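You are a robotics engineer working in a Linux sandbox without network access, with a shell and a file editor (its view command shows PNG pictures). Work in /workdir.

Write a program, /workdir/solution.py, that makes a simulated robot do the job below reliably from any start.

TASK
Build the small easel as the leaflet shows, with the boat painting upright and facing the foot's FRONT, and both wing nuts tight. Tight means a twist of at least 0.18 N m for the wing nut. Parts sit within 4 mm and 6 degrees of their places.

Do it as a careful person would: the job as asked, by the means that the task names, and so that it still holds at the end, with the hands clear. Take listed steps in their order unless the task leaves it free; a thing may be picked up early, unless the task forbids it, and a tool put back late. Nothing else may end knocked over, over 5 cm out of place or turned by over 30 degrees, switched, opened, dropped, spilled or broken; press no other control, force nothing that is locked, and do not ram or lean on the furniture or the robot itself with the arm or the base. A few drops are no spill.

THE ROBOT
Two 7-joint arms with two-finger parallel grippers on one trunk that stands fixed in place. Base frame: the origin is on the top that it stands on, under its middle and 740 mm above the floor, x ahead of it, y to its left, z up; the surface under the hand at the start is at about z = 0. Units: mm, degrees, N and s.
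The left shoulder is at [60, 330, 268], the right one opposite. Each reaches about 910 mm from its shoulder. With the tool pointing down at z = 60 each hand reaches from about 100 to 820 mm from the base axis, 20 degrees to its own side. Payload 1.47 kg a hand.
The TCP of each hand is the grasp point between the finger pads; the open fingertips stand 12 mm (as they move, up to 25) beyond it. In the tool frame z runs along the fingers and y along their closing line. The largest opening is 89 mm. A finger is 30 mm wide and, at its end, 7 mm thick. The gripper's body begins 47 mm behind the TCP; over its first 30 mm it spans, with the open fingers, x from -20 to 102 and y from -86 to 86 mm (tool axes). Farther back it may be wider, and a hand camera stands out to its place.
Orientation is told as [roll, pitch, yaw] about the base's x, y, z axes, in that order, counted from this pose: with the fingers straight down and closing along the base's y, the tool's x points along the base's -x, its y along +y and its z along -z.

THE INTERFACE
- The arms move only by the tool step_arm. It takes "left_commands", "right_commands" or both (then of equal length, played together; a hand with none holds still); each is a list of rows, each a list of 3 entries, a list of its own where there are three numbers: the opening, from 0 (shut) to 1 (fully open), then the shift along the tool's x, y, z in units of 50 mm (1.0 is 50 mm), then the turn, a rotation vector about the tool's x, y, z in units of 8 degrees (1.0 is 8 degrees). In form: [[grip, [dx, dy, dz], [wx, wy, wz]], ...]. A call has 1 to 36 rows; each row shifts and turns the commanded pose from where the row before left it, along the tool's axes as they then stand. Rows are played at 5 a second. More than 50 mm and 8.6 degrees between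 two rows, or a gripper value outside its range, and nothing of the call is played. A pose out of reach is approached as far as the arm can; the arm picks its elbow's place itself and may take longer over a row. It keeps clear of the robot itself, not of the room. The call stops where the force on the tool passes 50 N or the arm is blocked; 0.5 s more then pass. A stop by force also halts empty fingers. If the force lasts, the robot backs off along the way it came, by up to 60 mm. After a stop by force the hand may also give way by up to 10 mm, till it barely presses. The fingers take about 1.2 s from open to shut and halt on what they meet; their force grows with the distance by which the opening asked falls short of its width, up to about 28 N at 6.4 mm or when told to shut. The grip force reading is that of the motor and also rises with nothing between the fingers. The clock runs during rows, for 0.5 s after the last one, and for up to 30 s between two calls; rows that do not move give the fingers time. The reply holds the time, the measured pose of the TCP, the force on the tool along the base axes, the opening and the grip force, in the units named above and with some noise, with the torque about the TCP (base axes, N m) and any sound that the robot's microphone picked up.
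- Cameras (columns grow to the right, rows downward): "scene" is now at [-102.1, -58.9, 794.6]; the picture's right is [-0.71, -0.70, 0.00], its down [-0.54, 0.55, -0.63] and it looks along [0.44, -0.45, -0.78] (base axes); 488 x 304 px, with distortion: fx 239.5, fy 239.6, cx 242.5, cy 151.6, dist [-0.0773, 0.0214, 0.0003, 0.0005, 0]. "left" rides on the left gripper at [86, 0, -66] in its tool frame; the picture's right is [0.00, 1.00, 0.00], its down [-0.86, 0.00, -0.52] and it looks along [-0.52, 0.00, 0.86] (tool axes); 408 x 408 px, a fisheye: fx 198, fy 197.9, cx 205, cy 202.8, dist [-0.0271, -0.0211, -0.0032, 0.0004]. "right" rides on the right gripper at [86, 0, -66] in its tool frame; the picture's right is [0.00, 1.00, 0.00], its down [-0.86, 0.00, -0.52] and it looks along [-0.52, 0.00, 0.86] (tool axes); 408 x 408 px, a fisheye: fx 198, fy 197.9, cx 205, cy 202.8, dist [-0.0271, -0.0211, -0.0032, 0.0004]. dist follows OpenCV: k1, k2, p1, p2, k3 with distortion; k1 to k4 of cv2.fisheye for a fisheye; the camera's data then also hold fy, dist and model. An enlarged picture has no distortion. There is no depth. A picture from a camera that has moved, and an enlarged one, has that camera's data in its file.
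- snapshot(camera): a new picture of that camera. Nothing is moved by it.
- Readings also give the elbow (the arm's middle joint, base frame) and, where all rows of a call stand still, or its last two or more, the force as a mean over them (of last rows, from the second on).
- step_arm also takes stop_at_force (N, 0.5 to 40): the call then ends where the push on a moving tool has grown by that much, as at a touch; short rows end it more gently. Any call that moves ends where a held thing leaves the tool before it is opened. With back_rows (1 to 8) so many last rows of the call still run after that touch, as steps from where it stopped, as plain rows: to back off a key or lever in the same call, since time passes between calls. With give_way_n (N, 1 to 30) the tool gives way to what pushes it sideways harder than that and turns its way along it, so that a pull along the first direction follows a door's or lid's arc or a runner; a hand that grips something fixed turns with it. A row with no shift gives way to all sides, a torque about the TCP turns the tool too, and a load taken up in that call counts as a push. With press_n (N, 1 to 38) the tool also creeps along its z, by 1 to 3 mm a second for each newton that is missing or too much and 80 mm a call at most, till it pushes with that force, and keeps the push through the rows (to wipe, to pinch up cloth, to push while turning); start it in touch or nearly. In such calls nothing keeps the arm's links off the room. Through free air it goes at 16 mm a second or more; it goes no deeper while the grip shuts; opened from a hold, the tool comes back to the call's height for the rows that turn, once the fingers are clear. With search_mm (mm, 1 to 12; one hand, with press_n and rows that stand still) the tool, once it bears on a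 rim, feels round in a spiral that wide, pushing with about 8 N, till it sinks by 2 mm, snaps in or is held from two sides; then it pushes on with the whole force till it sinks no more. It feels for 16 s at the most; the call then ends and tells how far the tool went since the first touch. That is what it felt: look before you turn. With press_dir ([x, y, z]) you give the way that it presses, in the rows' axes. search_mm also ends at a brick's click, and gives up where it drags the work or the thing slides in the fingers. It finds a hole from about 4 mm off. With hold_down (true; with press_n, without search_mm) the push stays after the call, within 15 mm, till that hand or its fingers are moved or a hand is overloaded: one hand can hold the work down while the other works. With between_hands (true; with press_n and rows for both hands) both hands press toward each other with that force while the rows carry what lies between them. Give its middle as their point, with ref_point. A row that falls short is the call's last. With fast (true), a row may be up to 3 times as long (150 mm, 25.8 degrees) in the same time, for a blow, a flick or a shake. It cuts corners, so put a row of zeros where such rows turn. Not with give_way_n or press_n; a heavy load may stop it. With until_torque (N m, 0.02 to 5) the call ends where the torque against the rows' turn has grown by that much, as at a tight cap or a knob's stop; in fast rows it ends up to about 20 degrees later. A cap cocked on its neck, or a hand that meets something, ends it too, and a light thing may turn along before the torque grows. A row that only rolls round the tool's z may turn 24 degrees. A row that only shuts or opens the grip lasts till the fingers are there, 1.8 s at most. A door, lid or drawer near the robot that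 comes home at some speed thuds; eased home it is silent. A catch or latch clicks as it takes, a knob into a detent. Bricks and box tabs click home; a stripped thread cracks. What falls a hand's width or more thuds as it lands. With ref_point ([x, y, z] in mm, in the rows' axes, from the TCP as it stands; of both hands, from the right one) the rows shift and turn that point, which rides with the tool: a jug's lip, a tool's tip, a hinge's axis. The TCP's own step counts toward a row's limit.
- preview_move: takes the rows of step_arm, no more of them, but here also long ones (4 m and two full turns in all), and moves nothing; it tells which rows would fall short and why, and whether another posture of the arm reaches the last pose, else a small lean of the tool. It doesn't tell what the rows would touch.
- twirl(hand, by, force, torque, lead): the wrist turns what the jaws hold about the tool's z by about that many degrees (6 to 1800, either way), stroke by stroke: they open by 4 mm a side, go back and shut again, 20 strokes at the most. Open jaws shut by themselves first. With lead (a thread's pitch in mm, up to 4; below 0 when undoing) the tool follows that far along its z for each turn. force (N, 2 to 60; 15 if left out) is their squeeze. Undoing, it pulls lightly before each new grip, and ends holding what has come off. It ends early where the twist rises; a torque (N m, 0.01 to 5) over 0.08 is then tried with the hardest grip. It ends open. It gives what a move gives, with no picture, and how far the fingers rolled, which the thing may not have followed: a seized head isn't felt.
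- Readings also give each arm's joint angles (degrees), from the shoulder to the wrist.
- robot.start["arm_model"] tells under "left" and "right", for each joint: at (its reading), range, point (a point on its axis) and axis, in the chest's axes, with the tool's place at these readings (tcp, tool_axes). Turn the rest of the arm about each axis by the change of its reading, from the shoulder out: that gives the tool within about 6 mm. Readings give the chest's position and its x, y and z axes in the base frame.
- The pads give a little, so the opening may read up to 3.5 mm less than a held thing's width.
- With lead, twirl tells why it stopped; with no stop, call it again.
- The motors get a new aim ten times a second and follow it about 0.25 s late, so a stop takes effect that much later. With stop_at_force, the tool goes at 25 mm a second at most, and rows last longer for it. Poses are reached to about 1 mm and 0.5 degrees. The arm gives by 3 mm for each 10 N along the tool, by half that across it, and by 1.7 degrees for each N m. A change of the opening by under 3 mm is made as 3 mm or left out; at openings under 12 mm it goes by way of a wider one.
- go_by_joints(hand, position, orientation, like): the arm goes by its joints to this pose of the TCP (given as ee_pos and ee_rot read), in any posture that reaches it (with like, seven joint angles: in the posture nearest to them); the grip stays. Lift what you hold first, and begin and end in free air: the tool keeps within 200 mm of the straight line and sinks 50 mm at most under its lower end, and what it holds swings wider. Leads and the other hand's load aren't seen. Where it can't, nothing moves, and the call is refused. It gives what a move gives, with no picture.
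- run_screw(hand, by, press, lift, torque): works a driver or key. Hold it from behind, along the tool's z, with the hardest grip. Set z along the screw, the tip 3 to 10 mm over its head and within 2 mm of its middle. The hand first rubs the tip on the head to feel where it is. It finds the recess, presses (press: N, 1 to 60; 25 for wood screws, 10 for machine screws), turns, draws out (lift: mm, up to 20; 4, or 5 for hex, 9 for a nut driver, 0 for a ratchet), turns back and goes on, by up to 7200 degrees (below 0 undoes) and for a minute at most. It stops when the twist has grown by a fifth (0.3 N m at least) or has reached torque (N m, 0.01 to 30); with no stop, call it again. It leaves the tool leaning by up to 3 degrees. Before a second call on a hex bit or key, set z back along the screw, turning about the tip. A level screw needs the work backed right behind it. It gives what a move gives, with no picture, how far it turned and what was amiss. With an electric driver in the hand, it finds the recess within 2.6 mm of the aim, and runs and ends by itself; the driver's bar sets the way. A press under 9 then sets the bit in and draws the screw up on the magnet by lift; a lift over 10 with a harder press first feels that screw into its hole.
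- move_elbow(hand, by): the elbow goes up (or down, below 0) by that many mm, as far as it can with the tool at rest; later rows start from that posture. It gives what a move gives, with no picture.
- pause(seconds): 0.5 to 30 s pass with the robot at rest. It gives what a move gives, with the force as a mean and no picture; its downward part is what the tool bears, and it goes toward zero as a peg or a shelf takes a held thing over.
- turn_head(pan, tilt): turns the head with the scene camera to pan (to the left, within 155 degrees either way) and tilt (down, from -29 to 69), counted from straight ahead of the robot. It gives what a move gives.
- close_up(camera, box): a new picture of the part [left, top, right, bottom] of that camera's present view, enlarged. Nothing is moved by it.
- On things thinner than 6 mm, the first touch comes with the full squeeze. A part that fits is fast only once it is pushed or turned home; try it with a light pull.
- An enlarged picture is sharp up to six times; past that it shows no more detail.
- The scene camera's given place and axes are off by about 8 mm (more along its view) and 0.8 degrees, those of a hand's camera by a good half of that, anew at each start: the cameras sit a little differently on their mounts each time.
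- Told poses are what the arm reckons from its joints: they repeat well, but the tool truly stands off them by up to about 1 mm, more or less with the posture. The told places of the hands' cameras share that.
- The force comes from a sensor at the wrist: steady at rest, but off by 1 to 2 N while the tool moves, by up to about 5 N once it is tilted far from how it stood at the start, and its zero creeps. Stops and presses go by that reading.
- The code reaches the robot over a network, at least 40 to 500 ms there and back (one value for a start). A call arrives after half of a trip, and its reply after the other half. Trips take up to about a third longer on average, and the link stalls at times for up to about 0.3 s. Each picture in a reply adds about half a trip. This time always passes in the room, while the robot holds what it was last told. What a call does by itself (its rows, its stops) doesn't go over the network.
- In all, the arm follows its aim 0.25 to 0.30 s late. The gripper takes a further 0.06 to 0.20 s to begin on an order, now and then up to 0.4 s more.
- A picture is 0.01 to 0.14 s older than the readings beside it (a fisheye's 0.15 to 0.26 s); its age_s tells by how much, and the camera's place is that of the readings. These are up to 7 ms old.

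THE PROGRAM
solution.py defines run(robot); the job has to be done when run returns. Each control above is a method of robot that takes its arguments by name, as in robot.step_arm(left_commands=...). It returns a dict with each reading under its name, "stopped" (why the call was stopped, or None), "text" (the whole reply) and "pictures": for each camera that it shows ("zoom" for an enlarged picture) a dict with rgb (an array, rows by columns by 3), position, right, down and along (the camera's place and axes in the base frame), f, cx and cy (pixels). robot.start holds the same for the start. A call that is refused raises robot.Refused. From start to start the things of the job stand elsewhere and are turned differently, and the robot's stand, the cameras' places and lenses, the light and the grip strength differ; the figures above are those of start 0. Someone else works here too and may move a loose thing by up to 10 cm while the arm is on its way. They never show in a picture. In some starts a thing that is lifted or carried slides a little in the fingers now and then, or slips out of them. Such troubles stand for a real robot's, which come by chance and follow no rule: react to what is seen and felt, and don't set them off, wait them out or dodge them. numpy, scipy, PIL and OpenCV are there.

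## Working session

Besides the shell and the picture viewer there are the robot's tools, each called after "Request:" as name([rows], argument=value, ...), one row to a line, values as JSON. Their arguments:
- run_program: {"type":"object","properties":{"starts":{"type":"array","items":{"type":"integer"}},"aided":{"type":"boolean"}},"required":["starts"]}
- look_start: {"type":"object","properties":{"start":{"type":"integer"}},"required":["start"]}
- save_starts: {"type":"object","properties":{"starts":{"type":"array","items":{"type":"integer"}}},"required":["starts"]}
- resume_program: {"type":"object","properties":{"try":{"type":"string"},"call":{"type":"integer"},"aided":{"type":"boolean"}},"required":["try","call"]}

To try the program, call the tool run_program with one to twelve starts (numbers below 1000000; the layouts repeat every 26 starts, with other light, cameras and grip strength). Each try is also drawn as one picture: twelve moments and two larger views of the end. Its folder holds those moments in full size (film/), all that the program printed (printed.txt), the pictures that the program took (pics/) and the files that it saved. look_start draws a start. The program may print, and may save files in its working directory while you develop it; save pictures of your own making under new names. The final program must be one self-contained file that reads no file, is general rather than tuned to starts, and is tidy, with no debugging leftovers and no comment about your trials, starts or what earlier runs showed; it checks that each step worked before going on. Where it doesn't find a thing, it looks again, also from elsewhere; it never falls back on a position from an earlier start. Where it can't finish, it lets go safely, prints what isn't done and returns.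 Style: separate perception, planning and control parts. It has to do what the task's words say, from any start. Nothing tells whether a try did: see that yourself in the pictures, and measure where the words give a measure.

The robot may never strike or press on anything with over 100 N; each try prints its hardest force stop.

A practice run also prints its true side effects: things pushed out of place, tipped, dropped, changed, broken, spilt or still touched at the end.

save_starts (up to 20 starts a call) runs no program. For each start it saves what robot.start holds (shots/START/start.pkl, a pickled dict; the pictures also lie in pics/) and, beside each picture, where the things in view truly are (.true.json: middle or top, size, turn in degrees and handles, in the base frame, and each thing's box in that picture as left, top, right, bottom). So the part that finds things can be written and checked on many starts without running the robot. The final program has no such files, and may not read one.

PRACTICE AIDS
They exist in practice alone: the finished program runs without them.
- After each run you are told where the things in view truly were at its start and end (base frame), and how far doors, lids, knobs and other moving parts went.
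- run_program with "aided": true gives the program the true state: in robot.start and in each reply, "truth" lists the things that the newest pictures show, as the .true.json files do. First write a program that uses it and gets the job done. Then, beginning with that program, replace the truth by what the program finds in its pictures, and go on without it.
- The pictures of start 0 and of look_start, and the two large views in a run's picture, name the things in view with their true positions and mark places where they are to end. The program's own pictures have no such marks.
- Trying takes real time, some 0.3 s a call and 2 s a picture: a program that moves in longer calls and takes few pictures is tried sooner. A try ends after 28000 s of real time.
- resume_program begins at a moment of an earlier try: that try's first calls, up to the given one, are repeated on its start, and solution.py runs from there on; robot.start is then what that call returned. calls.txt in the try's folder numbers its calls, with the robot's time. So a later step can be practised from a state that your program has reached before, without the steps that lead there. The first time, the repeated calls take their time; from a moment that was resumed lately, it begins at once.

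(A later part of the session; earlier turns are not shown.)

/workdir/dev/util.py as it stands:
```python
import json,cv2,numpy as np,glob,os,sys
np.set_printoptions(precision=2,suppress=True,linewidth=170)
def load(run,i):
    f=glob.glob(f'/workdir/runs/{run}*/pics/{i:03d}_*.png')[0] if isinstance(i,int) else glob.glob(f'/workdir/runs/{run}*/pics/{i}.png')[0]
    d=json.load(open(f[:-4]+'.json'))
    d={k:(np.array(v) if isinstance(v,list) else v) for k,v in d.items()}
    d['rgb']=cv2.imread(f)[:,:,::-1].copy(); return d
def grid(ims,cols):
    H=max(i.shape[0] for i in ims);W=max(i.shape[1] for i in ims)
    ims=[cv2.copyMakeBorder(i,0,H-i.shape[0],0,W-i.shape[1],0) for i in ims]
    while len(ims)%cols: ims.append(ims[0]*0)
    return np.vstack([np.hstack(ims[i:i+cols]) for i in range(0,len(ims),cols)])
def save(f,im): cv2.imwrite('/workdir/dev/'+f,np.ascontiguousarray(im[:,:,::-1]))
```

```bash
cd /workdir/dev; cat src/i_worker.py src/h_control.py
```

```text
# ======================================================================================
# Control, part 2: getting about, looking, taking and putting down
# ======================================================================================

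class Worker:
    """The working arm, with what it knows of the things on the table."""

    def __init__(self, robot):
        self.arm, self.idle = Arm(robot, 'right'), Arm(robot, 'left')
        self.scene = Scene()
        self.planner = Planner(self.arm.chain, trunk_boxes(self.arm.chain, self.idle.chain), self.scene)
        self.held = self.hold = None
        self.way_out, self.way_back = [], None

    @property
    def bulk(self):
        hand = hand_boxes(round(self.arm.opening))
        return hand + self.held.kind.shape.boxes.at(inverse(self.hold.tool)) if self.held else hand

    # ---- getting about

    def travel(self, posture):
        arm = self.arm
        way = self.planner.way(arm.posture, posture, self.bulk, self.planner.obstacles([self.held]))
        if way is None:
            raise Setback('there is no free way for the arm')
        departure, postures, arrival = way
        self.glide(departure)
        for posture in postures:
            arm.swing(posture)
            self.check_hold()
        self.glide(arrival)

    def glide(self, goal, **options):
        distance, angle = apart(self.arm.aim, goal)
        stopped = self.arm.glide(goal, **options) if distance > 1.5 or angle > 1 else None
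        self.check_hold()
        if stopped:
            raise Setback(f'the hand was stopped: {stopped}')

    def visit(self, target, distance, slants, **choice):
        """Go where the camera sees the target; tells whether there is such a place."""
        postures = self.planner.stations(target, distance, slants, self.bulk, **choice)
        if not len(postures):
            return False
        effort = self.planner.strain(postures) + np.abs(postures - self.arm.posture).max(1) / 40
        self.travel(postures[effort.argmin()])
        return True

    # ---- looking

    def pictures(self, *spots, wide=True):
        """A wide picture, and a close-up of each set of points."""
        views = [self.arm.snapshot()] if wide else []
        views += [self.arm.close_up(points) for points in spots]
        for view in views if self.held else ():
            view.blockers.append((self.held.kind.shape, self.arm.tool @ inverse(self.hold.tool)))
        return views

    def sight(self, thing, around, wide=True):
        """Measure a thing from where the hand is; tells whether it is about where it was thought to be."""
        points = apply(thing.pose, thing.kind.shape.edges[:, :3])
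        away = np.linalg.norm(points - around, axis=1)
        views = self.pictures(points[away < max(100, away.min() + 40)], wide=wide)
        fit = measure(thing, views, self.scene, 2 + 1.5 * thing.doubt)
        note('sight', thing, fit, views)  # DEV
        if fit.support < 0.5:
            return False
        self.scene.move(thing, fit.pose)
        thing.doubt = min(thing.doubt, 1.0)
        return True

    def measure_hold(self):
        """Measure how the held thing sits between the fingers, and whether it has slid."""
        shape = self.held.kind.shape
        self.arm.rest()
        tool = self.arm.tool
        points = apply(inverse(self.hold.tool), shape.edges[:, :3])
        view = self.arm.close_up(apply(tool, points[points[:, 0] > min(10, points[:, 0].max() - 30)]), margin=20)
        guess, pivot = tool @ inverse(self.hold.tool), tool @ shift(z=fingertip_depth(self.hold.width) - 6)
        pivot = pivot @ turn(Y, np.degrees(np.arctan2(-tool[2, 0], -tool[2, 2])))
        fits = [fit_shape(shape, guess, [view], spread, pivot) for spread in
                ([0.6, 0.5, 0.6, 0.3, 0.4, 0.3], [0.7, 0.6, 5, 0.4, 4, 0.3], [6, 0.7, 6, 0.5, 6, 0.5])]
        print('   ', [(round(float(f.support), 2), round(float(f.merit), 3), pose_twist(inverse(pivot) @ f.pose @ inverse(guess) @ pivot)[::2].round(1).tolist()) for f in fits])  # DEV
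        fit = fits[np.argmax([fit.merit - margin for fit, margin in zip(fits, (0, 0.04, 0.1))])]
        self.held.pose = guess  # DEV
        note('hold' if fit is fits[0] else 'SLID', self.held, fit, [view], pivot)  # DEV
        if fit.support < 0.45:
            raise Setback(f'the {self.held.kind.name} does not sit in the fingers as it should')
        self.held.pose, self.hold = fit.pose, replace(self.hold, tool=inverse(fit.pose) @ tool)

    # ---- taking and putting down

    @property
    def holding(self):
        return self.held is not None and -min(6, self.hold.width / 2) < self.arm.opening - self.hold.width < 2.5

    def check_hold(self):
        if self.held:
            self.held.pose = self.arm.tool @ inverse(self.hold.tool)
            if not self.holding:
                raise Setback(f'the {self.held.kind.name} is not between the fingers')

    def reach_round(self, transfer):
        """Take a last look at the thing, and lower the open fingers round it."""
        arm, thing, grasp = self.arm, transfer.thing, transfer.grasp
        planned = thing.pose @ grasp.tool
        self.travel(transfer.hover)
        arm.jaws(transfer.opening + 10)
        if not self.sight(thing, planned[:3, 3]):
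            raise Setback(f'the {thing.kind.name} is not where it was')
        tool = level(thing.pose, thing.kind) @ grasp.tool
        if max(apart(tool, planned)) > 10:
            raise Setback(f'the {thing.kind.name} has moved')
        arm.jaws(transfer.opening)
        arm.hold_at(raised(tool, 30))
        if arm.glide(tool, stop_at_force=6):
            note('touch', arm.tool[2, 3] - tool[2, 3], arm.force)  # DEV
            if arm.tool[2, 3] > tool[2, 3] + 2.5:
                raise Setback(f'the fingers met something over the {thing.kind.name}')
        if not self.sight(thing, tool[:3, 3], wide=False):
            raise Setback(f'the {thing.kind.name} has gone from between the fingers')

    def close_on(self, thing, grasp):
        arm = self.arm
        arm.jaws(0)
        arm.rest()
        grip = inverse(thing.pose) @ arm.tool
        centred = grip @ shift(y=(inverse(grip) @ grasp.tool)[1, 3])
        self.held, self.hold = thing, replace(grasp, tool=pose(centred[:3, 3], grasp.tool[:3, :3]))
        note('closed', arm.opening, arm.force, pose_twist(inverse(grasp.tool) @ grip))  # DEV
        self.check_hold()

    def take(self, transfer):
        self.reach_round(transfer)
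        self.way_back = transfer.hover, transfer.thing.pose
        self.close_on(transfer.thing, transfer.grasp)
        self.glide(raised(self.arm.aim, 45), step=12)

    def withdraw(self):
        clear = self.planner.escape(self.arm.aim, self.bulk, self.planner.obstacles([self.held]), self.arm.posture)
        self.glide(self.arm.aim @ shift(z=-40) if clear is None else clear, stop_at_force=4)

    def release(self, spare=8):
        """Open the fingers if they are shut, and draw the hand back."""
        if not self.arm.grip:
            self.arm.jaws(self.arm.opening + spare)
        self.held = self.hold = None
        self.way_out, self.way_back = [], None
        self.withdraw()

    def put_down(self, target):
        arm, thing = self.arm, self.held
        tool = letting_go(thing.kind, self.hold, target)
        arm.hold_at(raised(tool, 30))
        arm.glide(raised(tool, -4), step=4, stop_at_force=4)
        arm.rest()
        self.check_hold()
        note('put', pose_twist(inverse(target) @ thing.pose), arm.force)  # DEV
        if arm.tool[2, 3] > tool[2, 3] + 6:
            raise Setback(f'something lies where the {thing.kind.name} was to go')
        thing.pose, thing.doubt = target, 1.0
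        self.release()
        thing.doubt = 4.0
        if not self.sight(thing, self.arm.tool[:3, 3]):
            raise Setback(f'the {thing.kind.name} does not lie as it was meant to')

    def pull(self, transfer):
        arm, thing, grasp = self.arm, transfer.thing, transfer.grasp
        self.reach_round(transfer)
        if grasp.closes:
            arm.jaws(0)
        stopped = arm.glide(transfer.target @ grasp.tool, step=6, stop_at_force=20)
        arm.rest()
        note('pulled', stopped, arm.force, arm.opening)  # DEV
        slack = pose(unit(grasp.tool[:3, 2] * [1, 1, 0]) * (0 if grasp.closes else 5))
        self.scene.move(thing, level(arm.aim @ inverse(grasp.tool) @ slack, thing.kind))
        arm.jaws(transfer.opening)
        self.glide(raised(thing.pose @ slack @ inverse(thing.pose) @ arm.aim, HOVER))
        thing.doubt = 8.0
        if not self.sight(thing, arm.tool[:3, 3]):
            raise Setback(f'the {thing.kind.name} did not come along')

    def move(self, transfer):
        """Bring a thing to another place on the table."""
        note('move', transfer.thing.kind.name, transfer.entry is None, transfer.cost, transfer.hover.round())  # DEV
        if transfer.entry is None:
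            self.pull(transfer)
        else:
            self.take(transfer)
            self.travel(transfer.entry)
            self.measure_hold()
            self.put_down(transfer.target)

    def free_hand(self):
        """Lay back what the hand still holds, or else just open it and draw it back."""
        self.arm.rest()
        self.arm.aim = self.arm.tool
        way_out, self.way_out = self.way_out, []
        for tool in way_out if self.holding else ():
            self.glide(tool, stop_at_force=15)
        if self.holding and self.way_back:
            (hover, target), self.way_back = self.way_back, None
            self.travel(hover)
            self.put_down(target)
            return
        if self.holding:
            self.arm.glide(raised(self.arm.aim, -self.arm.aim[2, 3]), stop_at_force=4)
        if self.held:
            self.scene.remove(self.held)
        self.release()


def level(T, kind):
    """The nearest pose in which a thing of this kind lies flat, with its middle kept."""
    rests = [rest @ twin for rest in kind.rests for twin in kind.twins]
    up = max((rest[2, :3] for rest in rests), key=lambda axis: axis @ T[2, :3])
    middle, axis = pose(apply(T, kind.shape.middle)), np.cross(T[:3, :3] @ up, Z)
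    return middle @ turn(unit(axis), np.degrees(np.arcsin(np.linalg.norm(axis)))) @ inverse(middle) @ T


# ======================================================================================
# Control, part 1: one arm, its jaws and its camera
# ======================================================================================

class Setback(Exception):
    """A move or a step did not go as it should."""


class Arm:
    ROWS_A_CALL = 36

    def __init__(self, robot, hand):
        self.robot, self.hand = robot, hand
        self.readings = robot.start
        self.chain = Chain(robot.start, hand)
        self.lens = View(robot.start['pictures'][hand])
        self.mount = np.eye(4)
        self.grip = 1.0
        self.at_rest = True
        self.aim = self.tool

    def _read(self, name):
        return np.array(self.readings[f'{self.hand}_{name}'], float)

    @property
    def tool(self):
        return pose(self._read('ee_pos'), Rotation.from_euler('xyz', self._read('ee_rot'), degrees=True).as_matrix() @ TOOL_DOWN)

    @property
    def posture(self):
        return self._read('joint angles')

    @property
    def roll(self):
        return self.chain.roll(self.posture)

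    @property
    def opening(self):
        return float(self._read('gripper_width'))

    @property
    def force(self):
        return self._read('contact_force')

    @property
    def torque(self):
        return self._read('ft_torque')

    def _move(self, control, **arguments):
        """Returns why the move was stopped, or None."""
        self.readings = control(**arguments)
        self.at_rest = False
        return self.readings['stopped']

    def rest(self):
        if not self.at_rest:
            self.readings = self.robot.pause(seconds=0.5)
            self.at_rest = True

    def row(self, motion=np.eye(4)):
        return [self.grip, (motion[:3, 3] / 50).tolist(), (rotation_vector(motion) / 8).tolist()]

    def play(self, rows, **options):
        for first in range(0, len(rows), self.ROWS_A_CALL):
            stopped = self._move(self.robot.step_arm, **{f'{self.hand}_commands': rows[first:first + self.ROWS_A_CALL]}, **options)
            if stopped:
                return stopped
        return None

    def follow(self, poses, **options):
        """Lead the tool through the poses. The rows start from the pose last aimed at, which is finer than the arm's steps."""
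        poses = [self.aim] + list(poses)
        stopped = self.play([self.row(inverse(a) @ b) for a, b in zip(poses, poses[1:])], **options)
        self.aim = poses[-1]
        if stopped:
            way = np.vstack([line(a, b, 0.2) for a, b in zip(poses, poses[1:])])
            misses = np.linalg.norm((way - self.tool)[:, :3] * [30, 30, 30, 1], axis=(1, 2))
            self.aim = way[misses.argmin()] if misses.min() < 1.5 else self.tool
        return stopped

    def glide(self, goal, step=20.0, **options):
        """Move the tool in a straight line, `step` mm a row at most."""
        distance, angle = apart(self.aim, goal)
        count = int(max(distance / step, angle / 6)) + 1
        return self.follow([between(self.aim, goal, (k + 1) / count) for k in range(count)], **options)

    def hold_at(self, goal):
        """Bring the tool to rest at a nearby pose in free air, as closely as the arm can."""
        for _ in range(3):
            if self.glide(goal, step=10):
                raise Setback('the hand met something')
            self.rest()
            distance, angle = apart(self.tool, goal)
            if distance < 1.0 and angle < 0.6:
                return
            print('resync', round(distance, 2), round(angle, 2))  # DEV
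            self.aim = self.tool
        if distance > 2.5 or angle > 1.5:
            raise Setback('the arm falls short of its aim')

    def swing(self, posture):
        """Go by the joints, in pieces short enough for the way to be the planned one."""
        start = self.posture
        pieces = int(np.max(np.abs(posture - start) / [35, 30, 35, 35, 60, 50, 100])) + 1
        for first, last in itertools.pairwise(np.linspace(start, posture, pieces + 1)):
            tools = self.chain.forward(np.linspace(first, last, int(np.abs(last - first).max() / 2.5) + 2))[0]
            angles = Rotation.from_matrix(tools[-1, :3, :3] @ TOOL_DOWN).as_euler('xyz', degrees=True)
            before, self.aim = self.aim, tools[-1]
            try:
                stopped = self._move(self.robot.go_by_joints, hand=self.hand, position=tools[-1, :3, 3].tolist(),
                                     orientation=angles.tolist(), like=last.tolist())
            except self.robot.Refused:
                print('REFUSED', first.round(), last.round())  # DEV
                self.aim = before
                stopped = self.follow(tools[1:])
            if stopped:
                self.aim = self.tool
                raise Setback(f'the arm was stopped on its way: {stopped}')

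    def jaws(self, opening):
        self.grip = float(np.clip(opening / WIDEST, 0, 1))
        self.play([self.row()])

    def _view(self, picture):
        return View(picture, self.mount, [(hand_shape(round(self.opening)), self.tool)])

    def snapshot(self):
        self.rest()
        return self._view(self.robot.snapshot(camera=self.hand)['pictures'][self.hand])

    def close_up(self, points, margin=8):
        """An enlarged picture of the part of the view where the points lie."""
        self.rest()
        pixels = self.lens.pixels(apply(inverse(self.tool @ CAMERA @ self.mount), points))
        pixels = np.clip(pixels, 30, self.lens.size - 30)
        half = np.clip(np.ptp(pixels, axis=0).max() / 2 + margin, 30, 140)
        middle = np.clip((pixels.min(0) + pixels.max(0)) / 2, half + 8, self.lens.size - half - 8)
        frame = np.r_[middle - half, middle + half].round().astype(int).tolist()
        return self._view(self.robot.close_up(camera=self.hand, box=frame)['pictures']['zoom'])
```

```bash
cd /workdir/dev; cat lib.py aid.py rep.py ts.py; ls ../runs/046_start156 ../runs/046_start156/pics | head -60; head -60 ../runs/046_start156/log.txt
```

```text
import glob as _g
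for _f in sorted(_g.glob('/workdir/dev/src/*.py')): exec(compile(open(_f).read(),_f,'exec'))
exec(open('/workdir/dev/aid.py').read())
print=builtins.print; out=lambda *a,**k:builtins.print(*a,**k)
from util import *
import pickle,time
from layouts import truth
def dump(run,n):
    d=pickle.load(open(_g.glob(f'/workdir/runs/{run}*/n{n:03d}_*.pkl')[0],'rb')); d['kind']=KINDS[d['kind']]
    d['views']=[View(p,m,[(hand_shape(round(d['opening'])),T)]) for p,m,T in d['views']]; return d
def start(s): return pickle.load(open(f'/workdir/shots/{s}/start.pkl','rb'))
def worst(pl,tools,bulk,without):
    b=bulk.at(tools); out=[]
    for t in pl.scene:
        if t in without: continue
        g=b.gaps(t.kind.shape.boxes.at(t.pose,t.doubt)); out.append((round(g.min(),1),t.kind.name,int(g.argmin()%len(bulk.radii))))
    for o,n in((pl.trunk,'trunk'),(TABLE,'table')): g=b.gaps(o); out.append((round(g.min(),1),n,int(g.argmin()%len(bulk.radii))))
    return [(float(a),b,c) for a,b,c in sorted(out)[:2]]
def planner(scene,s=0):
    ch=Chain(start(s),'right'); return Planner(ch,trunk_boxes(ch,Chain(start(s),'left')),scene)
def setup(s):
    scene=Scene(things_of(truth(s)))
    for t in scene: t.doubt=5 if t.kind is LEAFLET else 1
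    return scene,planner(scene,s)
def whypick(pl,th,grasps,n=8):
    ob=pl.obstacles([th]); k=0
    for g in sorted(grasps,key=lambda g:g.cost):
        tool=th.pose@g.tool
        if tool[2,2]>-.4: continue
        p=pl.picking(tool,ob,g.width); Q,ok=pl.chain.postures(tool)
        print('  pick %.1f'%g.cost,g.tool[:3,3].round(),'lean %.0f'%np.degrees(np.arcsin(tool[2,0])),p and round(p[2],1),worst(pl,line(raised(tool,55),tool),hand_boxes(g.width+6),[th]),Q[0,0].round(),ok[0,0],pl.arm_room(Q[0,:1],ob).round())
        k+=1
        if k>=n: break
def upto(s,n):
    scene,pl=setup(s); foot=scene.foot
    for kind in LEAFLET_STEPS[:n]:
        th=max(scene.loose(kind),key=lambda t:t.pose[2,2]); th.place=scene.free_places(kind)[0]; th.pose=foot.pose@th.place
    return scene,pl
def topview(scene,extra=(),k=.45,title=''):
    im=np.full((int(950*k),int(1300*k),3),255,np.uint8); P=lambda p:np.c_[(330-p[:,1])*k,(900-p[:,0])*k].astype(np.int32)
    for r in(300,500,700): cv2.circle(im,tuple(P(np.array([[60,-330]]))[0].tolist()),int(r*k),(220,220,220))
    for t in scene:
        for s in t.kind.shape.solids: cv2.polylines(im,[cv2.convexHull(P(apply(t.pose,s)))],True,(0,0,0),1,cv2.LINE_AA)
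    for b,c in extra:
        for F,h in zip(b.frames,b.halves): cv2.polylines(im,[cv2.convexHull(P(apply(F,box_corners(np.c_[-h,h]))))],True,c,1,cv2.LINE_AA)
    cv2.putText(im,title,(5,20),0,.6,(0,0,0)); return im
def ck(run,call=1e9):
    f=open(_g.glob(f'/workdir/runs/{run}*/ck.pkl')[0],'rb'); best=None
    while f.peek(1):
        c,d=pickle.load(f)
        if c<=call: best=d
    scene=Scene(Thing(KINDS[k],T,dd,None if p is None else KINDS[k].places[p]) for k,T,dd,p in best['things'])
    return scene,planner(scene),best
def surveys(): return sorted(_g.glob('/workdir/runs/04[12]_*/survey.pkl'),key=lambda f:int(f.split('start')[1].split('/')[0])%26)
def survey(f,calibrated=False):
    d=pickle.load(open(f,'rb')); m=d['mount'] if calibrated else None
    V=lambda l:[View(p,m,[(hand_shape(89),T)]) for p,T in l]
    d['start']=int(f.split('start')[1].split('/')[0])
    d['inner']=V(d['inner'][-4:]); d['outer']=V(d['outer']); d['close']=[(KINDS[k],T,V(l)) for k,T,l in d['close']]
    d['things']=[Thing(KINDS[k],T) for k,T in d['things']]
    return d

NAMES={'canvas clamp':CLAMP,'canvas holder':HOLDER,'dipper cup':CUP,'easel foot':FOOT,'easel ledge':LEDGE,'easel upright':UPRIGHT,'head rail':HEAD_RAIL,'leaflet':LEAFLET,'notched back rail':RAIL,'small boat painting':PAINTING,'wing nut':NUT}
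def things_of(tr):
    out=[]
    for t in tr:
        k=NAMES.get(t['name'])
        if k is None: continue
        x,y,z=t['centre']
        if k is LEAFLET: out.append(Thing(k,shift(x,y)@turn(Z,t['yaw']),5)); continue
        T=k.resting(x,y,t['yaw'],1 if (k is NUT and t['tilt']>45) else 0)
        if k is PAINTING: T=raised(T,8)
        out.append(Thing(k,T,1.5))
    return out
np.set_printoptions(precision=2,suppress=True,linewidth=170)
_n=[0]
import builtins
def out(*a,**k):
    k.pop('flush',None)
    with open('log.txt','a') as f: builtins.print(*a,file=f,**k)
def print(*a,**k):
    out(*a,**k)
    if str(a[0] if a else '').startswith(('Setback','Not done','The easel')): builtins.print(f'[{_calls[0]}]',*a,**k)
def draw(view,items,k=1.5,others=()):
    im=cv2.resize(view.rgb,None,fx=k,fy=k,interpolation=cv2.INTER_CUBIC)
    for sh,T in items:
        sc=EdgeScan(view,sh,T,T,2,others)
        if sc.count:
            for p,o in zip(sc.pixels,sc.outline): cv2.circle(im,tuple(np.round((p*k+(k-1)/2)*8).astype(int)),7,(0,255,0) if o else (0,128,255),-1,cv2.LINE_AA,3)
    return im
KINDS=[FOOT,RAIL,UPRIGHT,LEDGE,PAINTING,CLAMP,HEAD_RAIL,NUT,CUP,HOLDER,LEAFLET]
DUMP=True; RESUME=None; _B=[None]; _calls=[0]
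class Spy:
    def __init__(s,r): s._r=r; s.start=r.start; s.Refused=r.Refused
    def __getattr__(s,k):
        f=getattr(s._r,k)
        def g(**a):
            try: return f(**a)
            finally: _calls[0]+=1
        return g
def checkpoint():
    import pickle
    b=_B[0]
    if b is None: return
    d=dict(things=[(KINDS.index(t.kind),t.pose,t.doubt,None if t.place is None else [i for i,P in enumerate(t.kind.places) if P is t.place][0]) for t in b.scene],
      mount=b.arm.mount,grip=b.arm.grip,held=None if b.held is None else b.scene.index(b.held),hold=None if b.hold is None else vars(b.hold),
      extra={k:v for k,v in vars(b).items() if isinstance(v,(np.ndarray,float,int))},table=getattr(b.planner,'table',None),lens={k:v for k,v in b.arm.lens.picture.items() if k!='rgb'})
    with open('ck.pkl','ab') as f: pickle.dump((_calls[0],d),f)
def restore(robot,d):
    robot.start['pictures']={'right':dict(d['lens'],rgb=np.zeros((408,408,3),np.uint8)),'left':dict(d['lens'],rgb=np.zeros((408,408,3),np.uint8))}
    b=Builder(robot); _B[0]=b
    b.scene+=[Thing(KINDS[k],T,dd,None if p is None else KINDS[k].places[p]) for k,T,dd,p in d['things']]
    b.arm.mount,b.arm.grip=d['mount'],d['grip']; vars(b).update(d['extra'])
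    if d['table'] is not None: b.planner.table=d['table']
    if d['held'] is not None: b.held,b.hold=b.scene[d['held']],Grasp(**d['hold'])
    return b
def note(tag,*a):
    checkpoint(); out(f'[{_calls[0]}]',end=' ')
    if len(a)>1 and isinstance(a[1],Fit):
        th,fit,views=a[:3]; P=a[3] if len(a)>3 else pose(th.middle); sh=a[4] if len(a)>4 else th.kind.shape
        _n[0]+=1
        out(f'{tag}#{_n[0]}',th.kind.name,'sup %.2f n %d'%(fit.support,fit.points),pose_twist(inverse(P)@fit.pose@inverse(th.pose)@P),flush=True)
        if tag in('hold','SLID') and DUMP:
            for t in _B[0].arm.readings.get('truth',[]):
                if NAMES.get(t['name']) is th.kind and np.linalg.norm(t['centre']-th.middle)<20: print('    truth-fit',(t['centre']-apply(fit.pose,th.kind.shape.middle))@P[:3,:3])
        if DUMP:
            import pickle; pickle.dump(dict(kind=KINDS.index(th.kind),guess=th.pose,fit=fit.pose,pivot=P,views=[(v.picture,v.mount,v.blockers[0][1] if v.blockers else None) for v in views],opening=_B[0].arm.opening),open(f'n{_n[0]:03d}_{tag}.pkl','wb'))
        ims=[draw(v,[(sh,fit.pose)]) for v in views[:4]]
        if ims: cv2.imwrite(f'n{_n[0]:03d}_{tag}.jpg',np.hstack(ims)[:,:,::-1])
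    else: out(tag,*[round(float(x),2) if isinstance(x,(float,np.floating)) else x for x in a],flush=True)
def aided_setup(robot):
    """both arms up, left parked, things from the truth"""
    robot=Spy(robot)
    if RESUME:
        import pickle,base64; _calls[0],d=pickle.loads(base64.b64decode(RESUME)); return restore(robot,d)
    b=_B[0]=Builder(robot); L=Arm(robot,'left'); tr={}
    def add(r):
        for t in r.get('truth',[]): tr[(t['name'],round(t['centre'][0]/10),round(t['centre'][1]/10))]=t
    add(robot.start)
    L.glide(raised(L.tool,50)); L.swing(PARKED)
    b.arm.readings=L.readings; b.arm.glide(raised(b.arm.tool,50))
    b.arm.swing(b.arm.chain.postures(pose((400,-250,380),TOOL_DOWN)@turn(Z,180))[0][0,0])
    add(robot.snapshot(camera='right')); add(robot.snapshot(camera='scene')); add(robot.snapshot(camera='left'))
    b.scene+=things_of(tr.values()); print(len(b.scene),'things')
    return b
def keep(tag,views):
    import pickle; checkpoint()
    pickle.dump(dict(call=_calls[0],views=[(v.picture,v.mount,v.blockers[0][1] if v.blockers else None) for v in views],opening=_B[0].arm.opening),open(f'k{_calls[0]:04d}_{tag}.pkl','wb'))
import sys,glob,re
# rep.py RUN [pattern]: the telling lines of each try's log
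pat=sys.argv[2] if len(sys.argv)>2 else 'SETBACK|doubtful|recognise|REFUSED|resync|touch|Not done|The easel'
for d in sorted(glob.glob(f'/workdir/runs/{sys.argv[1]}*'),key=lambda d:int(d.split('start')[1])):
    try: L=open(d+'/log.txt').read().splitlines()
    except FileNotFoundError: continue
    s=int(d.split('start')[1]); print('==',d.split('/')[-1],'layout',s%26)
    for l in L:
        if re.search(pat,l): print('  ',l[:170])
# offline survey with stored views
from lib import *
from multiprocessing import Pool
import io,contextlib
class R: pass
class Fake(Scout):
    def __init__(s,d):
        r=R(); r.start=start(d['start']%26); Scout.__init__(s,r); s.d=d; s.arm.jaws=lambda o:None; s.it=iter(d['inner']); s.false=0; s.n=0
    def visit(s,target,distance,slants,**k):
        s.cur=None
        if distance==500: s.cur=[next(s.it)]
        elif distance==450: s.cur=[min(s.d['outer'],key=lambda v:np.linalg.norm(v.camera[:2,3]-target[:2]))]; print('outer')
        elif distance==460:
            s.n+=1
            k,T,vs=min(s.d['close'],key=lambda c:np.linalg.norm(apply(c[1],c[0].shape.middle)[:2]-target[:2]))
            if np.linalg.norm(apply(T,k.shape.middle)[:2]-target[:2])<45: s.cur=vs
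            else: print('false look',target.round())
        else: print('visit',distance)
        return s.cur is not None
    def pictures(s,*a,**k): return s.cur
    def calibrate(s): s.arm.mount=s.d['mount']; s.calibrated=True
def job(f):
    d=survey(f); b=Fake(d); t0=time.time(); o=io.StringIO()
    with contextlib.redirect_stdout(o):
        try: b.survey()
        except Setback as e: print(e)
    out=f"{d['start']:4d} n{b.n} missing {[k.name for k in b.scene.missing()]} "
    for t in b.scene:
        k=t.kind; M=pose(k.shape.middle)
        e=min((apart(t.pose@M,u.pose@tw@M) for u in d['things'] if u.kind is k for tw in k.twins),key=sum)
        if e[0]>2.5 or e[1]>(11 if k is CUP else 2): out+=' %s %.1f/%.1f'%(k.name[:5],*e)
    return out+' %ds '%(time.time()-t0)+o.getvalue().replace('\n',';')
cv2.setNumThreads(1)
with Pool(2) as p:
    for o in p.imap(job,surveys()): print(o,flush=True)
../runs/046_start156:
calls.txt
ck.pkl
film
film.png
log.txt
pics
printed.txt
solution.py

../runs/046_start156/pics:
000_left.json
000_left.png
000_right.json
000_right.png
000_scene.json
000_scene.png
012_right.json
012_right.png
015_right.json
015_right.png
020_right.json
020_right.png
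024_right.json
024_right.png
029_right.json
029_right.png
030_zoom.json
030_zoom.png
034_right.json
034_right.png
035_zoom.json
035_zoom.png
039_right.json
039_right.png
040_zoom.json
040_zoom.png
045_right.json
045_right.png
046_zoom.json
046_zoom.png
050_right.json
050_right.png
051_zoom.json
051_zoom.png
054_right.json
054_right.png
055_zoom.json
055_zoom.png
059_right.json
059_right.png
060_zoom.json
060_zoom.png
064_right.json
064_right.png
065_zoom.json
065_zoom.png
070_right.json
070_right.png
071_zoom.json
   recognise [('holder', 0, 0.36)] -> none
   recognise [('holder', 0, 0.27)] -> none
   recognise [('holder', 0, 0.15)] -> none
   recognise [('wing nut', 0, 0.66), ('wing nut', 1, 0.66), ('wing nut', 2, 0.66)] -> none
   recognise [('wing nut', 0, 0.63), ('wing nut', 1, 0.63), ('wing nut', 2, 0.63)] -> none
Setback: not in sight: leaflet.
[129] SETBACK not in sight: leaflet None [369.1 161.8 349. ] 88.8
doubtful back rail 0.94
doubtful wing nut 0.0
doubtful dipper cup 0.56
doubtful dipper cup 0.65
   recognise [('wing nut', 0, 0.68), ('wing nut', 1, 0.68), ('wing nut', 2, 0.68)] -> none
Setback: not in sight: leaflet.
[212] SETBACK not in sight: leaflet None [380.4 157.5 349.3] 88.8
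doubtful head rail 0.97
doubtful foot 0.91
doubtful dipper cup 0.61
doubtful dipper cup 0.63
doubtful holder 0.7
doubtful painting 0.8
doubtful wing nut 0.14
   recognise [('wing nut', 0, 0.51), ('wing nut', 1, 0.51), ('wing nut', 2, 0.51)] -> none
Setback: not in sight: leaflet.
[308] SETBACK not in sight: leaflet None [380.9 157.6 349.3] 88.8
Setback: not in sight: leaflet.
[353] SETBACK not in sight: leaflet None [381.2 157.2 348.7] 88.8
Setback: not in sight: leaflet.
[398] SETBACK not in sight: leaflet None [381.7 156.2 349. ] 88.8
Setback: not in sight: leaflet.
[448] SETBACK not in sight: leaflet None [380.1 157.  348.8] 88.8
doubtful head rail 0.97
doubtful back rail 0.8
doubtful dipper cup 0.5
Setback: not in sight: leaflet.
[505] SETBACK not in sight: leaflet None [381.6 156.  348.7] 88.8
doubtful dipper cup 0.52
Setback: not in sight: leaflet.
[558] SETBACK not in sight: leaflet None [380.2 157.6 348.9] 88.8
Not done: the back rail is not fitted; the upright is not fitted; the upright is not fitted; the ledge is not fitted; the painting is not fitted; the canvas clamp is not fitted; the head rail is not fitted; the wing nut is not fitted; the wing nut is not fitted; the dipper cup is not fitted; the dipper cup is not fitted.
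```

```bash
cd /workdir/dev; cat src/c_catalogue.py
```

```text
# ======================================================================================
# The catalogue. A part's frame is that of the built easel: x right, y back, z up.
# ======================================================================================

CAMERA = pose((86, 0, -66), np.c_[Y, unit([-0.8565, 0, -0.5162]), unit([-0.5162, 0, 0.8565])])
WIDEST = 88.8


def fingertip_depth(opening):
    """How far the fingertips stand beyond the TCP; they swing on links 55 mm long."""
    return np.sqrt(55 ** 2 - (opening / 2 - 8.9) ** 2) - 30


@functools.lru_cache(maxsize=None)
def hand_shape(opening):
    tip, pad = fingertip_depth(opening), opening / 2
    hand = Shape()
    for side in (1, -1):
        hand.add_solid(box_corners(box(-16, 16, side * pad, side * (pad + 7), tip - 48, tip)))
        hand.add_solid(box_corners(box(-16, 16, side * pad, side * (pad + 13), tip - 48, tip - 12)))
        hand.add_solid(box_corners(box(-16, 16, side * (pad + 4), side * (pad + 19), tip - 54, tip - 36)))
        hand.add_solid(box_corners(box(-8, 8, side * (pad + 10), side * (56 + 0.35 * opening), -85, tip - 45)))
    return hand.add_solid(box_corners(box(-26, 26, -54, 54, -80, -44)))


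@functools.lru_cache(maxsize=None)
def hand_boxes(opening):
    """The room that the fingers, the gripper's body, its camera and the wrist take."""
    body = [box(-35, 35, -54, 54, -180, -80), box(-62, -35, -18, 18, -120, -78),
            box(70, 106, -14, 14, -100, -58), box(30, 80, -4.5, 4.5, -126, -80)]
    return hand_shape(opening).boxes + Boxes.of(body) + Boxes.of([box(-10, 10, -10, 10, -270, -200)], radius=34)


@dataclass
class Grasp:
    """The tool's pose in the part's frame, the part's width between the pads, and how poor a hold it is."""

    tool: np.ndarray
    width: float
    cost: float
    closes: bool = True


def pinches(points, across, width, leans, depths, cost=0.0, asides=(0,)):
    """Grasps that close along `across` on each point, the better ones first in each list.

    The tool points down, but for its lean about the closing line, which raises the camera.
    The fingertips end a depth beyond the point, and their middle lies aside of it.
    """
    grasps = []
    for (a, point), (b, lean), (c, depth), (d, aside), side in itertools.product(
            *map(enumerate, (points, leans, depths, asides)), (1, -1)):
        closing = side * unit(across)
        down = -Z if abs(closing[2]) < 0.5 else Y
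        tool = pose(point, np.c_[np.cross(closing, down), closing, down]) @ turn(Y, lean)
        grasps.append(Grasp(tool @ shift(x=aside, z=depth - fingertip_depth(width)), width, cost + a + b + c + d))
    return grasps


def by_a_corner(x, y, z, width, lean, corner, cost):
    """Grasps that close along x and lean toward y or -y, with the fingertips' lower (1) or upper (-1) corner at the point."""
    return [grasp for side, sense in itertools.product((1, -1), (1, -1))
            for grasp in pinches([(x, side * y, z)], X, width, [sense * lean], [0], cost, [16 * sense * corner])
            if grasp.tool[1, 2] * side > 0]


def along_x(offsets, y, z):
    return [(x, y, z) for x in offsets]


@dataclass(eq=False)
class Kind:
    """A kind of thing."""

    name: str
    shape: Shape
    rests: list = field(default_factory=lambda: [np.eye(4)])    # turns in which it can lie, the usual one first
    twins: list = field(default_factory=lambda: [np.eye(4)])    # turns that leave it the same
    places: list = field(default_factory=list)                  # its poses in the foot's frame
    grasps: list = field(default_factory=list)                  # for building it in
    carries: list = field(default_factory=list)                 # further grasps, for moving it on the table
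    pulls: list = field(default_factory=list)                   # grasps and hooks for pulling it over the table
    travel: float = 0.0                                         # how far above its place it is free of the easel
    stand_off: float = 0.0                                      # how far in front of that it waits
    play: tuple = (0.6, 0.6)                                    # how widely to feel for its place, along tool x and y

    @property
    def least_support(self):
        """How much of its outline must show; more of a thing of wood than of a pale or shiny one."""
        return 0.7 if self in WOODEN else 0.55

    def waiting(self, target):
        """The pose in which it waits before it is lowered to the target."""
        return shift(z=self.travel + 22) @ target @ shift(y=-self.stand_off)

    def resting(self, x, y, yaw, rest=0):
        """The pose in which it lies on the table with its middle over (x, y)."""
        turned = turn(Z, yaw) @ self.rests[rest] @ pose(-self.shape.middle)
        return shift(x, y, -apply(turned, self.shape.corners)[:, 2].min()) @ turned


HALF_TURN = [np.eye(4), turn(Z, 180)]
ON_FACE, ON_BACK, UPSIDE_DOWN = turn(X, 90), turn(X, -90), turn(X, 180)
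SPAN, UPRIGHT_Y = 70, -5
PITCH, THREAD = 1.0, 5.0    # how far a wing nut sinks in a turn, and in all
LEANS = (0, 15, -15, 30, -30)


def make_foot():
    shape = Shape().add_blocks(
        both_sides(box(54, 86, -85, 85, 0, 28), box(54, 86, -45, -21, 28, 44)) + [box(-54, 54, -70.5, -45, 7, 28)],
        both_sides(box(61.8, 78.2, -12.2, 2.2, 6, 28), box(54, 86, 46.5, 63.5, 15.5, 28)))
    shape.add_print(np.array([[-30, -67, 28], [30, -67, 28], [30, -49, 28], [-30, -49, 28]]), Z)
    by_an_end = [grasp for x, lean in itertools.product((-SPAN, SPAN), (5, 20, 35))
                 for grasp in by_a_corner(x, -73.5, 4 + 32 * np.sin(np.radians(lean)), 32, lean, -1, lean / 20)]
    return Kind('foot', shape, pulls=by_an_end)


def make_rail():
    shape = Shape().add_blocks([box(-86, 86, -8, 8, 12, 26), box(-53.5, 53.5, -8, 8, 0, 12)])
    return Kind('back rail', shape, [np.eye(4), ON_FACE, UPSIDE_DOWN], HALF_TURN, [shift(0, 55, 3.5)],
                pinches(along_x((0, 20, -20), 0, 14), Y, 16, LEANS, (10, 5, 0)),
                pinches(along_x((45, -45, 70, -70), 0, 18), Y, 16, LEANS, (8,), 4), travel=28, play=(0.3, 0.45))


def make_upright():
    shape = Shape().add_blocks([box(-14, 14, -7, 7, 22, 38)])
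    shape.add_hull(np.vstack([box_corners(box(-8, 8, -7, 7, 1.5, 22)), box_corners(box(-6.6, 6.6, -5.6, 5.6, 0, 1))]))
    shape.add_hull(np.vstack([box_corners(box(-10, 10, -7, 7, 38, 210.5)), box_corners(box(-7, 7, -4, 4, 211, 214))]))
    shape.drop_edges(lambda x, y, z: np.isin(z, (22, 38)) & (np.abs(x) < 10) & (np.abs(y) < 7))
    shape.warm = False
    shape.add_cylinder(3, 214, 237, rims=(1,)).add_circle(2.05, 238, 1)

    def by_the_shaft(leans):
        points = [(0, 0, z) for z in (100, 120, 80, 140, 160)]
        depths = (5 - 16 * np.abs(np.cos(np.radians(leans)))) / np.abs(np.sin(np.radians(leans)))
        return sum((pinches(points, X, 20, [lean], [depth], cost) for cost, (lean, depth) in enumerate(zip(leans, depths))), [])

    return Kind('upright', shape, [ON_BACK], HALF_TURN, [shift(x, UPRIGHT_Y, 6) for x in (-SPAN, SPAN)],
                by_the_shaft((-55, -45, -65, -75, -90)), by_the_shaft((-90, 90, 110, -110, 70)), travel=22, play=(1.4, 0.7))


def make_ledge():
    shape = Shape().add_blocks([box(-135, 135, -27, 27, 0, 12)], both_sides(box(59.3, 80.7, 5.3, 20.7, 0, 12)))
    shape.add_hull(np.vstack([box_corners(box(-85, 85, -19.5, -13.5, 12, 18)), box_corners(box(-85, 85, -17, -16, 19, 21))]))
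    for x in (-113, 113):
        shape.add_circle(15.5, 12, 1, -1, x, -3)

    def across(offsets, leans):
        return [grasp for x, lean in itertools.product(offsets, leans)
                for grasp in pinches(along_x((x, -x), 0, 6), Y, 54, [lean], [4 - abs(lean) / 3.6], x / 40 + abs(lean) / 15)]

    hooks = [replace(grasp, closes=False) for x, lean in itertools.product((0, 25, -25, 50, -50), (30, 42, 54))
             for grasp in by_a_corner(x, 32 + 9 * np.tan(np.radians(lean)), 3, 66, lean, 1, lean / 20 + abs(x) / 25)]
    astride = pinches([(0, 0, 6)], Y, 54, (0,), (4.5,), asides=(17,))
    return Kind('ledge', shape, places=[shift(0, -18, 44)], grasps=astride + pinches([(0, -16.5, 12.6)], Y, 6, (0,), (0,), 3),
                carries=across((0, 25), LEANS), pulls=hooks + across((60, 110), LEANS), travel=200)


def make_painting():
    shape = Shape(warm=False).add_blocks([box(-80, 80, -8, 8, 0, 120)])
    grasps = pinches(along_x((0, 15, -15, 30, -30), 0, 110), Y, 16, (0, -10, 10, -20, 20, -30, 30), (12, 6))
    return Kind('painting', shape, [np.eye(4), ON_BACK, ON_FACE], places=[shift(0, -21.5, 56)], grasps=grasps,
                travel=12, stand_off=28, play=(0.2, 0.9))


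def make_clamp():
    shape = Shape().add_blocks([box(-95, 95, -23, 23, 8, 22), box(-40, 40, -21, -17, 0, 8), box(-40, 40, 2, 6, 0, 8)],
                               both_sides(box(59.3, 80.7, 1.3, 16.7, 8, 22)))
    return Kind('canvas clamp', shape, [shift(), UPSIDE_DOWN], places=[shift(0, -14, 168)],
                grasps=pinches(along_x((0, 15, -15), 0, 15), Y, 46, LEANS, (10, 5)),
                carries=pinches(along_x((45, -45, 75, -75), 0, 15), Y, 46, LEANS, (7,), 4), travel=76)


def make_head_rail():
    shape = Shape().add_blocks([box(-92, 92, -12, 12, 0, 12)])
    for x in (-SPAN, SPAN):
        shape.add_circle(4, 12, 1, -1, x).add_circle(4, 0, -1, -1, x)
    return Kind('head rail', shape, [np.eye(4), ON_FACE], HALF_TURN, [shift(0, UPRIGHT_Y, 221)],
                pinches(along_x((0, 20, -20), 0, 6), Y, 24, LEANS, (4.5, 0, -4)),
                pinches(along_x((45, -45, 75, -75), 0, 6), Y, 24, LEANS, (4.5, 0), 4), travel=24)


def make_nut():
    shape = Shape(1.2).add_cylinder(8.5, 0, 10).add_circle(3.1, 10, 1, -1).add_circle(3.1, 0, -1, -1)
    wing = [(6.5, 10.2), (8, 3), (12, 3.1), (18.9, 13.3), (18.3, 21), (12.2, 21)]
    for side in (1, -1):
        shape.add_hull([(side * x, y, z) for x, z in wing for y in (-2, 2)])
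    rests = [np.eye(4), ON_FACE, ON_FACE @ turn(Z, 20.5), ON_FACE @ turn(Z, -20.5), turn(X, 120.6)]
    nut = Kind('wing nut', shape, rests, HALF_TURN, [shift(x, UPRIGHT_Y, 238.5) for x in (-SPAN, SPAN)],
               pinches([(0, 0, 11.7)], Y, 4, (0,), (0,)), travel=6)
    for lying in (nut.resting(0, 0, 0, rest) for rest in range(1, len(rests))):
        by_the_tips = pinches([(0, apply(lying, 17 * Z)[1], 1.5)], X, 37.3, (0,), (0,))
        nut.carries += [replace(grasp, tool=inverse(lying) @ grasp.tool) for grasp in by_the_tips]
    return nut


def make_cup():
    shape = Shape(warm=False).add_cylinder(18.5, 14, 32).add_circle(16, 32, 1, -1)
    shape.add_cylinder(15, 1.3, 14, rims=()).add_cylinder(13.8, 0, 1.3, rims=(-1,))
    rounds = [turn(Z, angle) for angle in range(0, 360, 20)]

    def all_round(leans, depths):
        return sum((pinches([(0, 0, 24)], apply(T, Y), 37, leans, depths) for T in rounds[:9]), [])

    return Kind('dipper cup', shape, twins=rounds, places=[shift(x, -21, 42) for x in (-113, 113)],
                grasps=all_round((-30, -40, -20, 30, 40, 55), (2, -2)), carries=all_round((0,), (10,)), travel=14)


def make_holder():
    return Kind('holder', Shape().add_blocks([box(-60, 60, -30, 30, 0, 7), box(-60, 60, 9.5, 20, 7, 29),
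                                              box(-60, 60, -20, -9.5, 7, 29)]), twins=HALF_TURN)


BOARD = shift(0, -96.5, 2) @ turn(X, -30)
LEAFLET_LINES = {286: [(-197, -11)], 250: [], 213: [(-195, -115), (-93, -12), (33, 67), (128, 176)], 178: [],
                 125: [(-169, -133), (-69, -31), (33, 67), (133, 167)], 93: [], 36: [(-171, -132), (-52, 0), (70, 180)]}


def make_leaflet():
    shape = Shape(warm=False).add_solid(box_corners(box(-210, 210, 0, 110, 0, 160)), BOARD)
    shape.add_solid(box_corners(box(-210, 210, 0, 45, 160, 305)), BOARD)
    return Kind('leaflet', shape.add_solid(box_corners(box(-210, 210, 0, 97, 0, 100))))


FOOT, RAIL, UPRIGHT, LEDGE, PAINTING = make_foot(), make_rail(), make_upright(), make_ledge(), make_painting()
CLAMP, HEAD_RAIL, NUT, CUP = make_clamp(), make_head_rail(), make_nut(), make_cup()
HOLDER, LEAFLET = make_holder(), make_leaflet()
LEAFLET_STEPS = [RAIL, UPRIGHT, UPRIGHT, LEDGE, PAINTING, CLAMP, HEAD_RAIL, NUT, NUT, CUP, CUP]
INVENTORY = [LEAFLET, FOOT, HOLDER] + LEAFLET_STEPS
WOODEN = (FOOT, LEDGE, CLAMP, UPRIGHT, HEAD_RAIL, RAIL)


ROUGH = 10.0


@dataclass(eq=False)
class Thing:
    """A thing as last seen; `doubt` is how many mm its pose may be off, `place` where it was built in."""

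    kind: Kind
    pose: np.ndarray
    doubt: float = 1.0
    place: np.ndarray = None

    @property
    def middle(self):
        return apply(self.pose, self.kind.shape.middle)


class Scene(list):
    """The things on the table."""

    def of_kind(self, kind):
        return [thing for thing in self if thing.kind is kind]

    def loose(self, kind):
        return [thing for thing in self.of_kind(kind) if thing.place is None]

    def built(self, kind):
        return [thing for thing in self.of_kind(kind) if thing.place is not None]

    @property
    def foot(self):
        return self.of_kind(FOOT)[0]

    def free_places(self, kind):
        return [place for place in kind.places if not any(thing.place is place for thing in self)]

    def steps_left(self):
        return [kind for kind in dict.fromkeys(LEAFLET_STEPS) for _ in self.free_places(kind)]

    def missing(self):
        return [kind for kind in dict.fromkeys(INVENTORY) if len(self.of_kind(kind)) < INVENTORY.count(kind)]

    def with_riders(self, thing):
        """The thing and whatever moves along with it."""
        return [other for other in self if other is thing or (thing.kind is FOOT and other.place is not None)]

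    def move(self, thing, T):
        motion = T @ inverse(thing.pose)
        for other in self.with_riders(thing):
            other.pose = motion @ other.pose

    def copy(self):
        return Scene(replace(thing) for thing in self)

    def around(self, *things):
        """The (shape, pose) pairs of all but these things."""
        return [(other.kind.shape, other.pose) for other in self if other not in things]
```

```bash
cd /workdir/runs/046_start156/pics; python -c "
import cv2,numpy as np
fs=['000_scene','012_right','015_right','020_right','024_right']
ims=[cv2.imread(f+'.png') for f in fs]
ims[0]=cv2.copyMakeBorder(ims[0],0,104,0,0,0)
a=np.hstack(ims[:3]); b=np.hstack(ims[3:]); b=cv2.copyMakeBorder(b,0,0,0,a.shape[1]-b.shape[1],0)
cv2.imwrite('/tmp/m.png',np.vstack([a,b]))"
```

```text
(no output)
```

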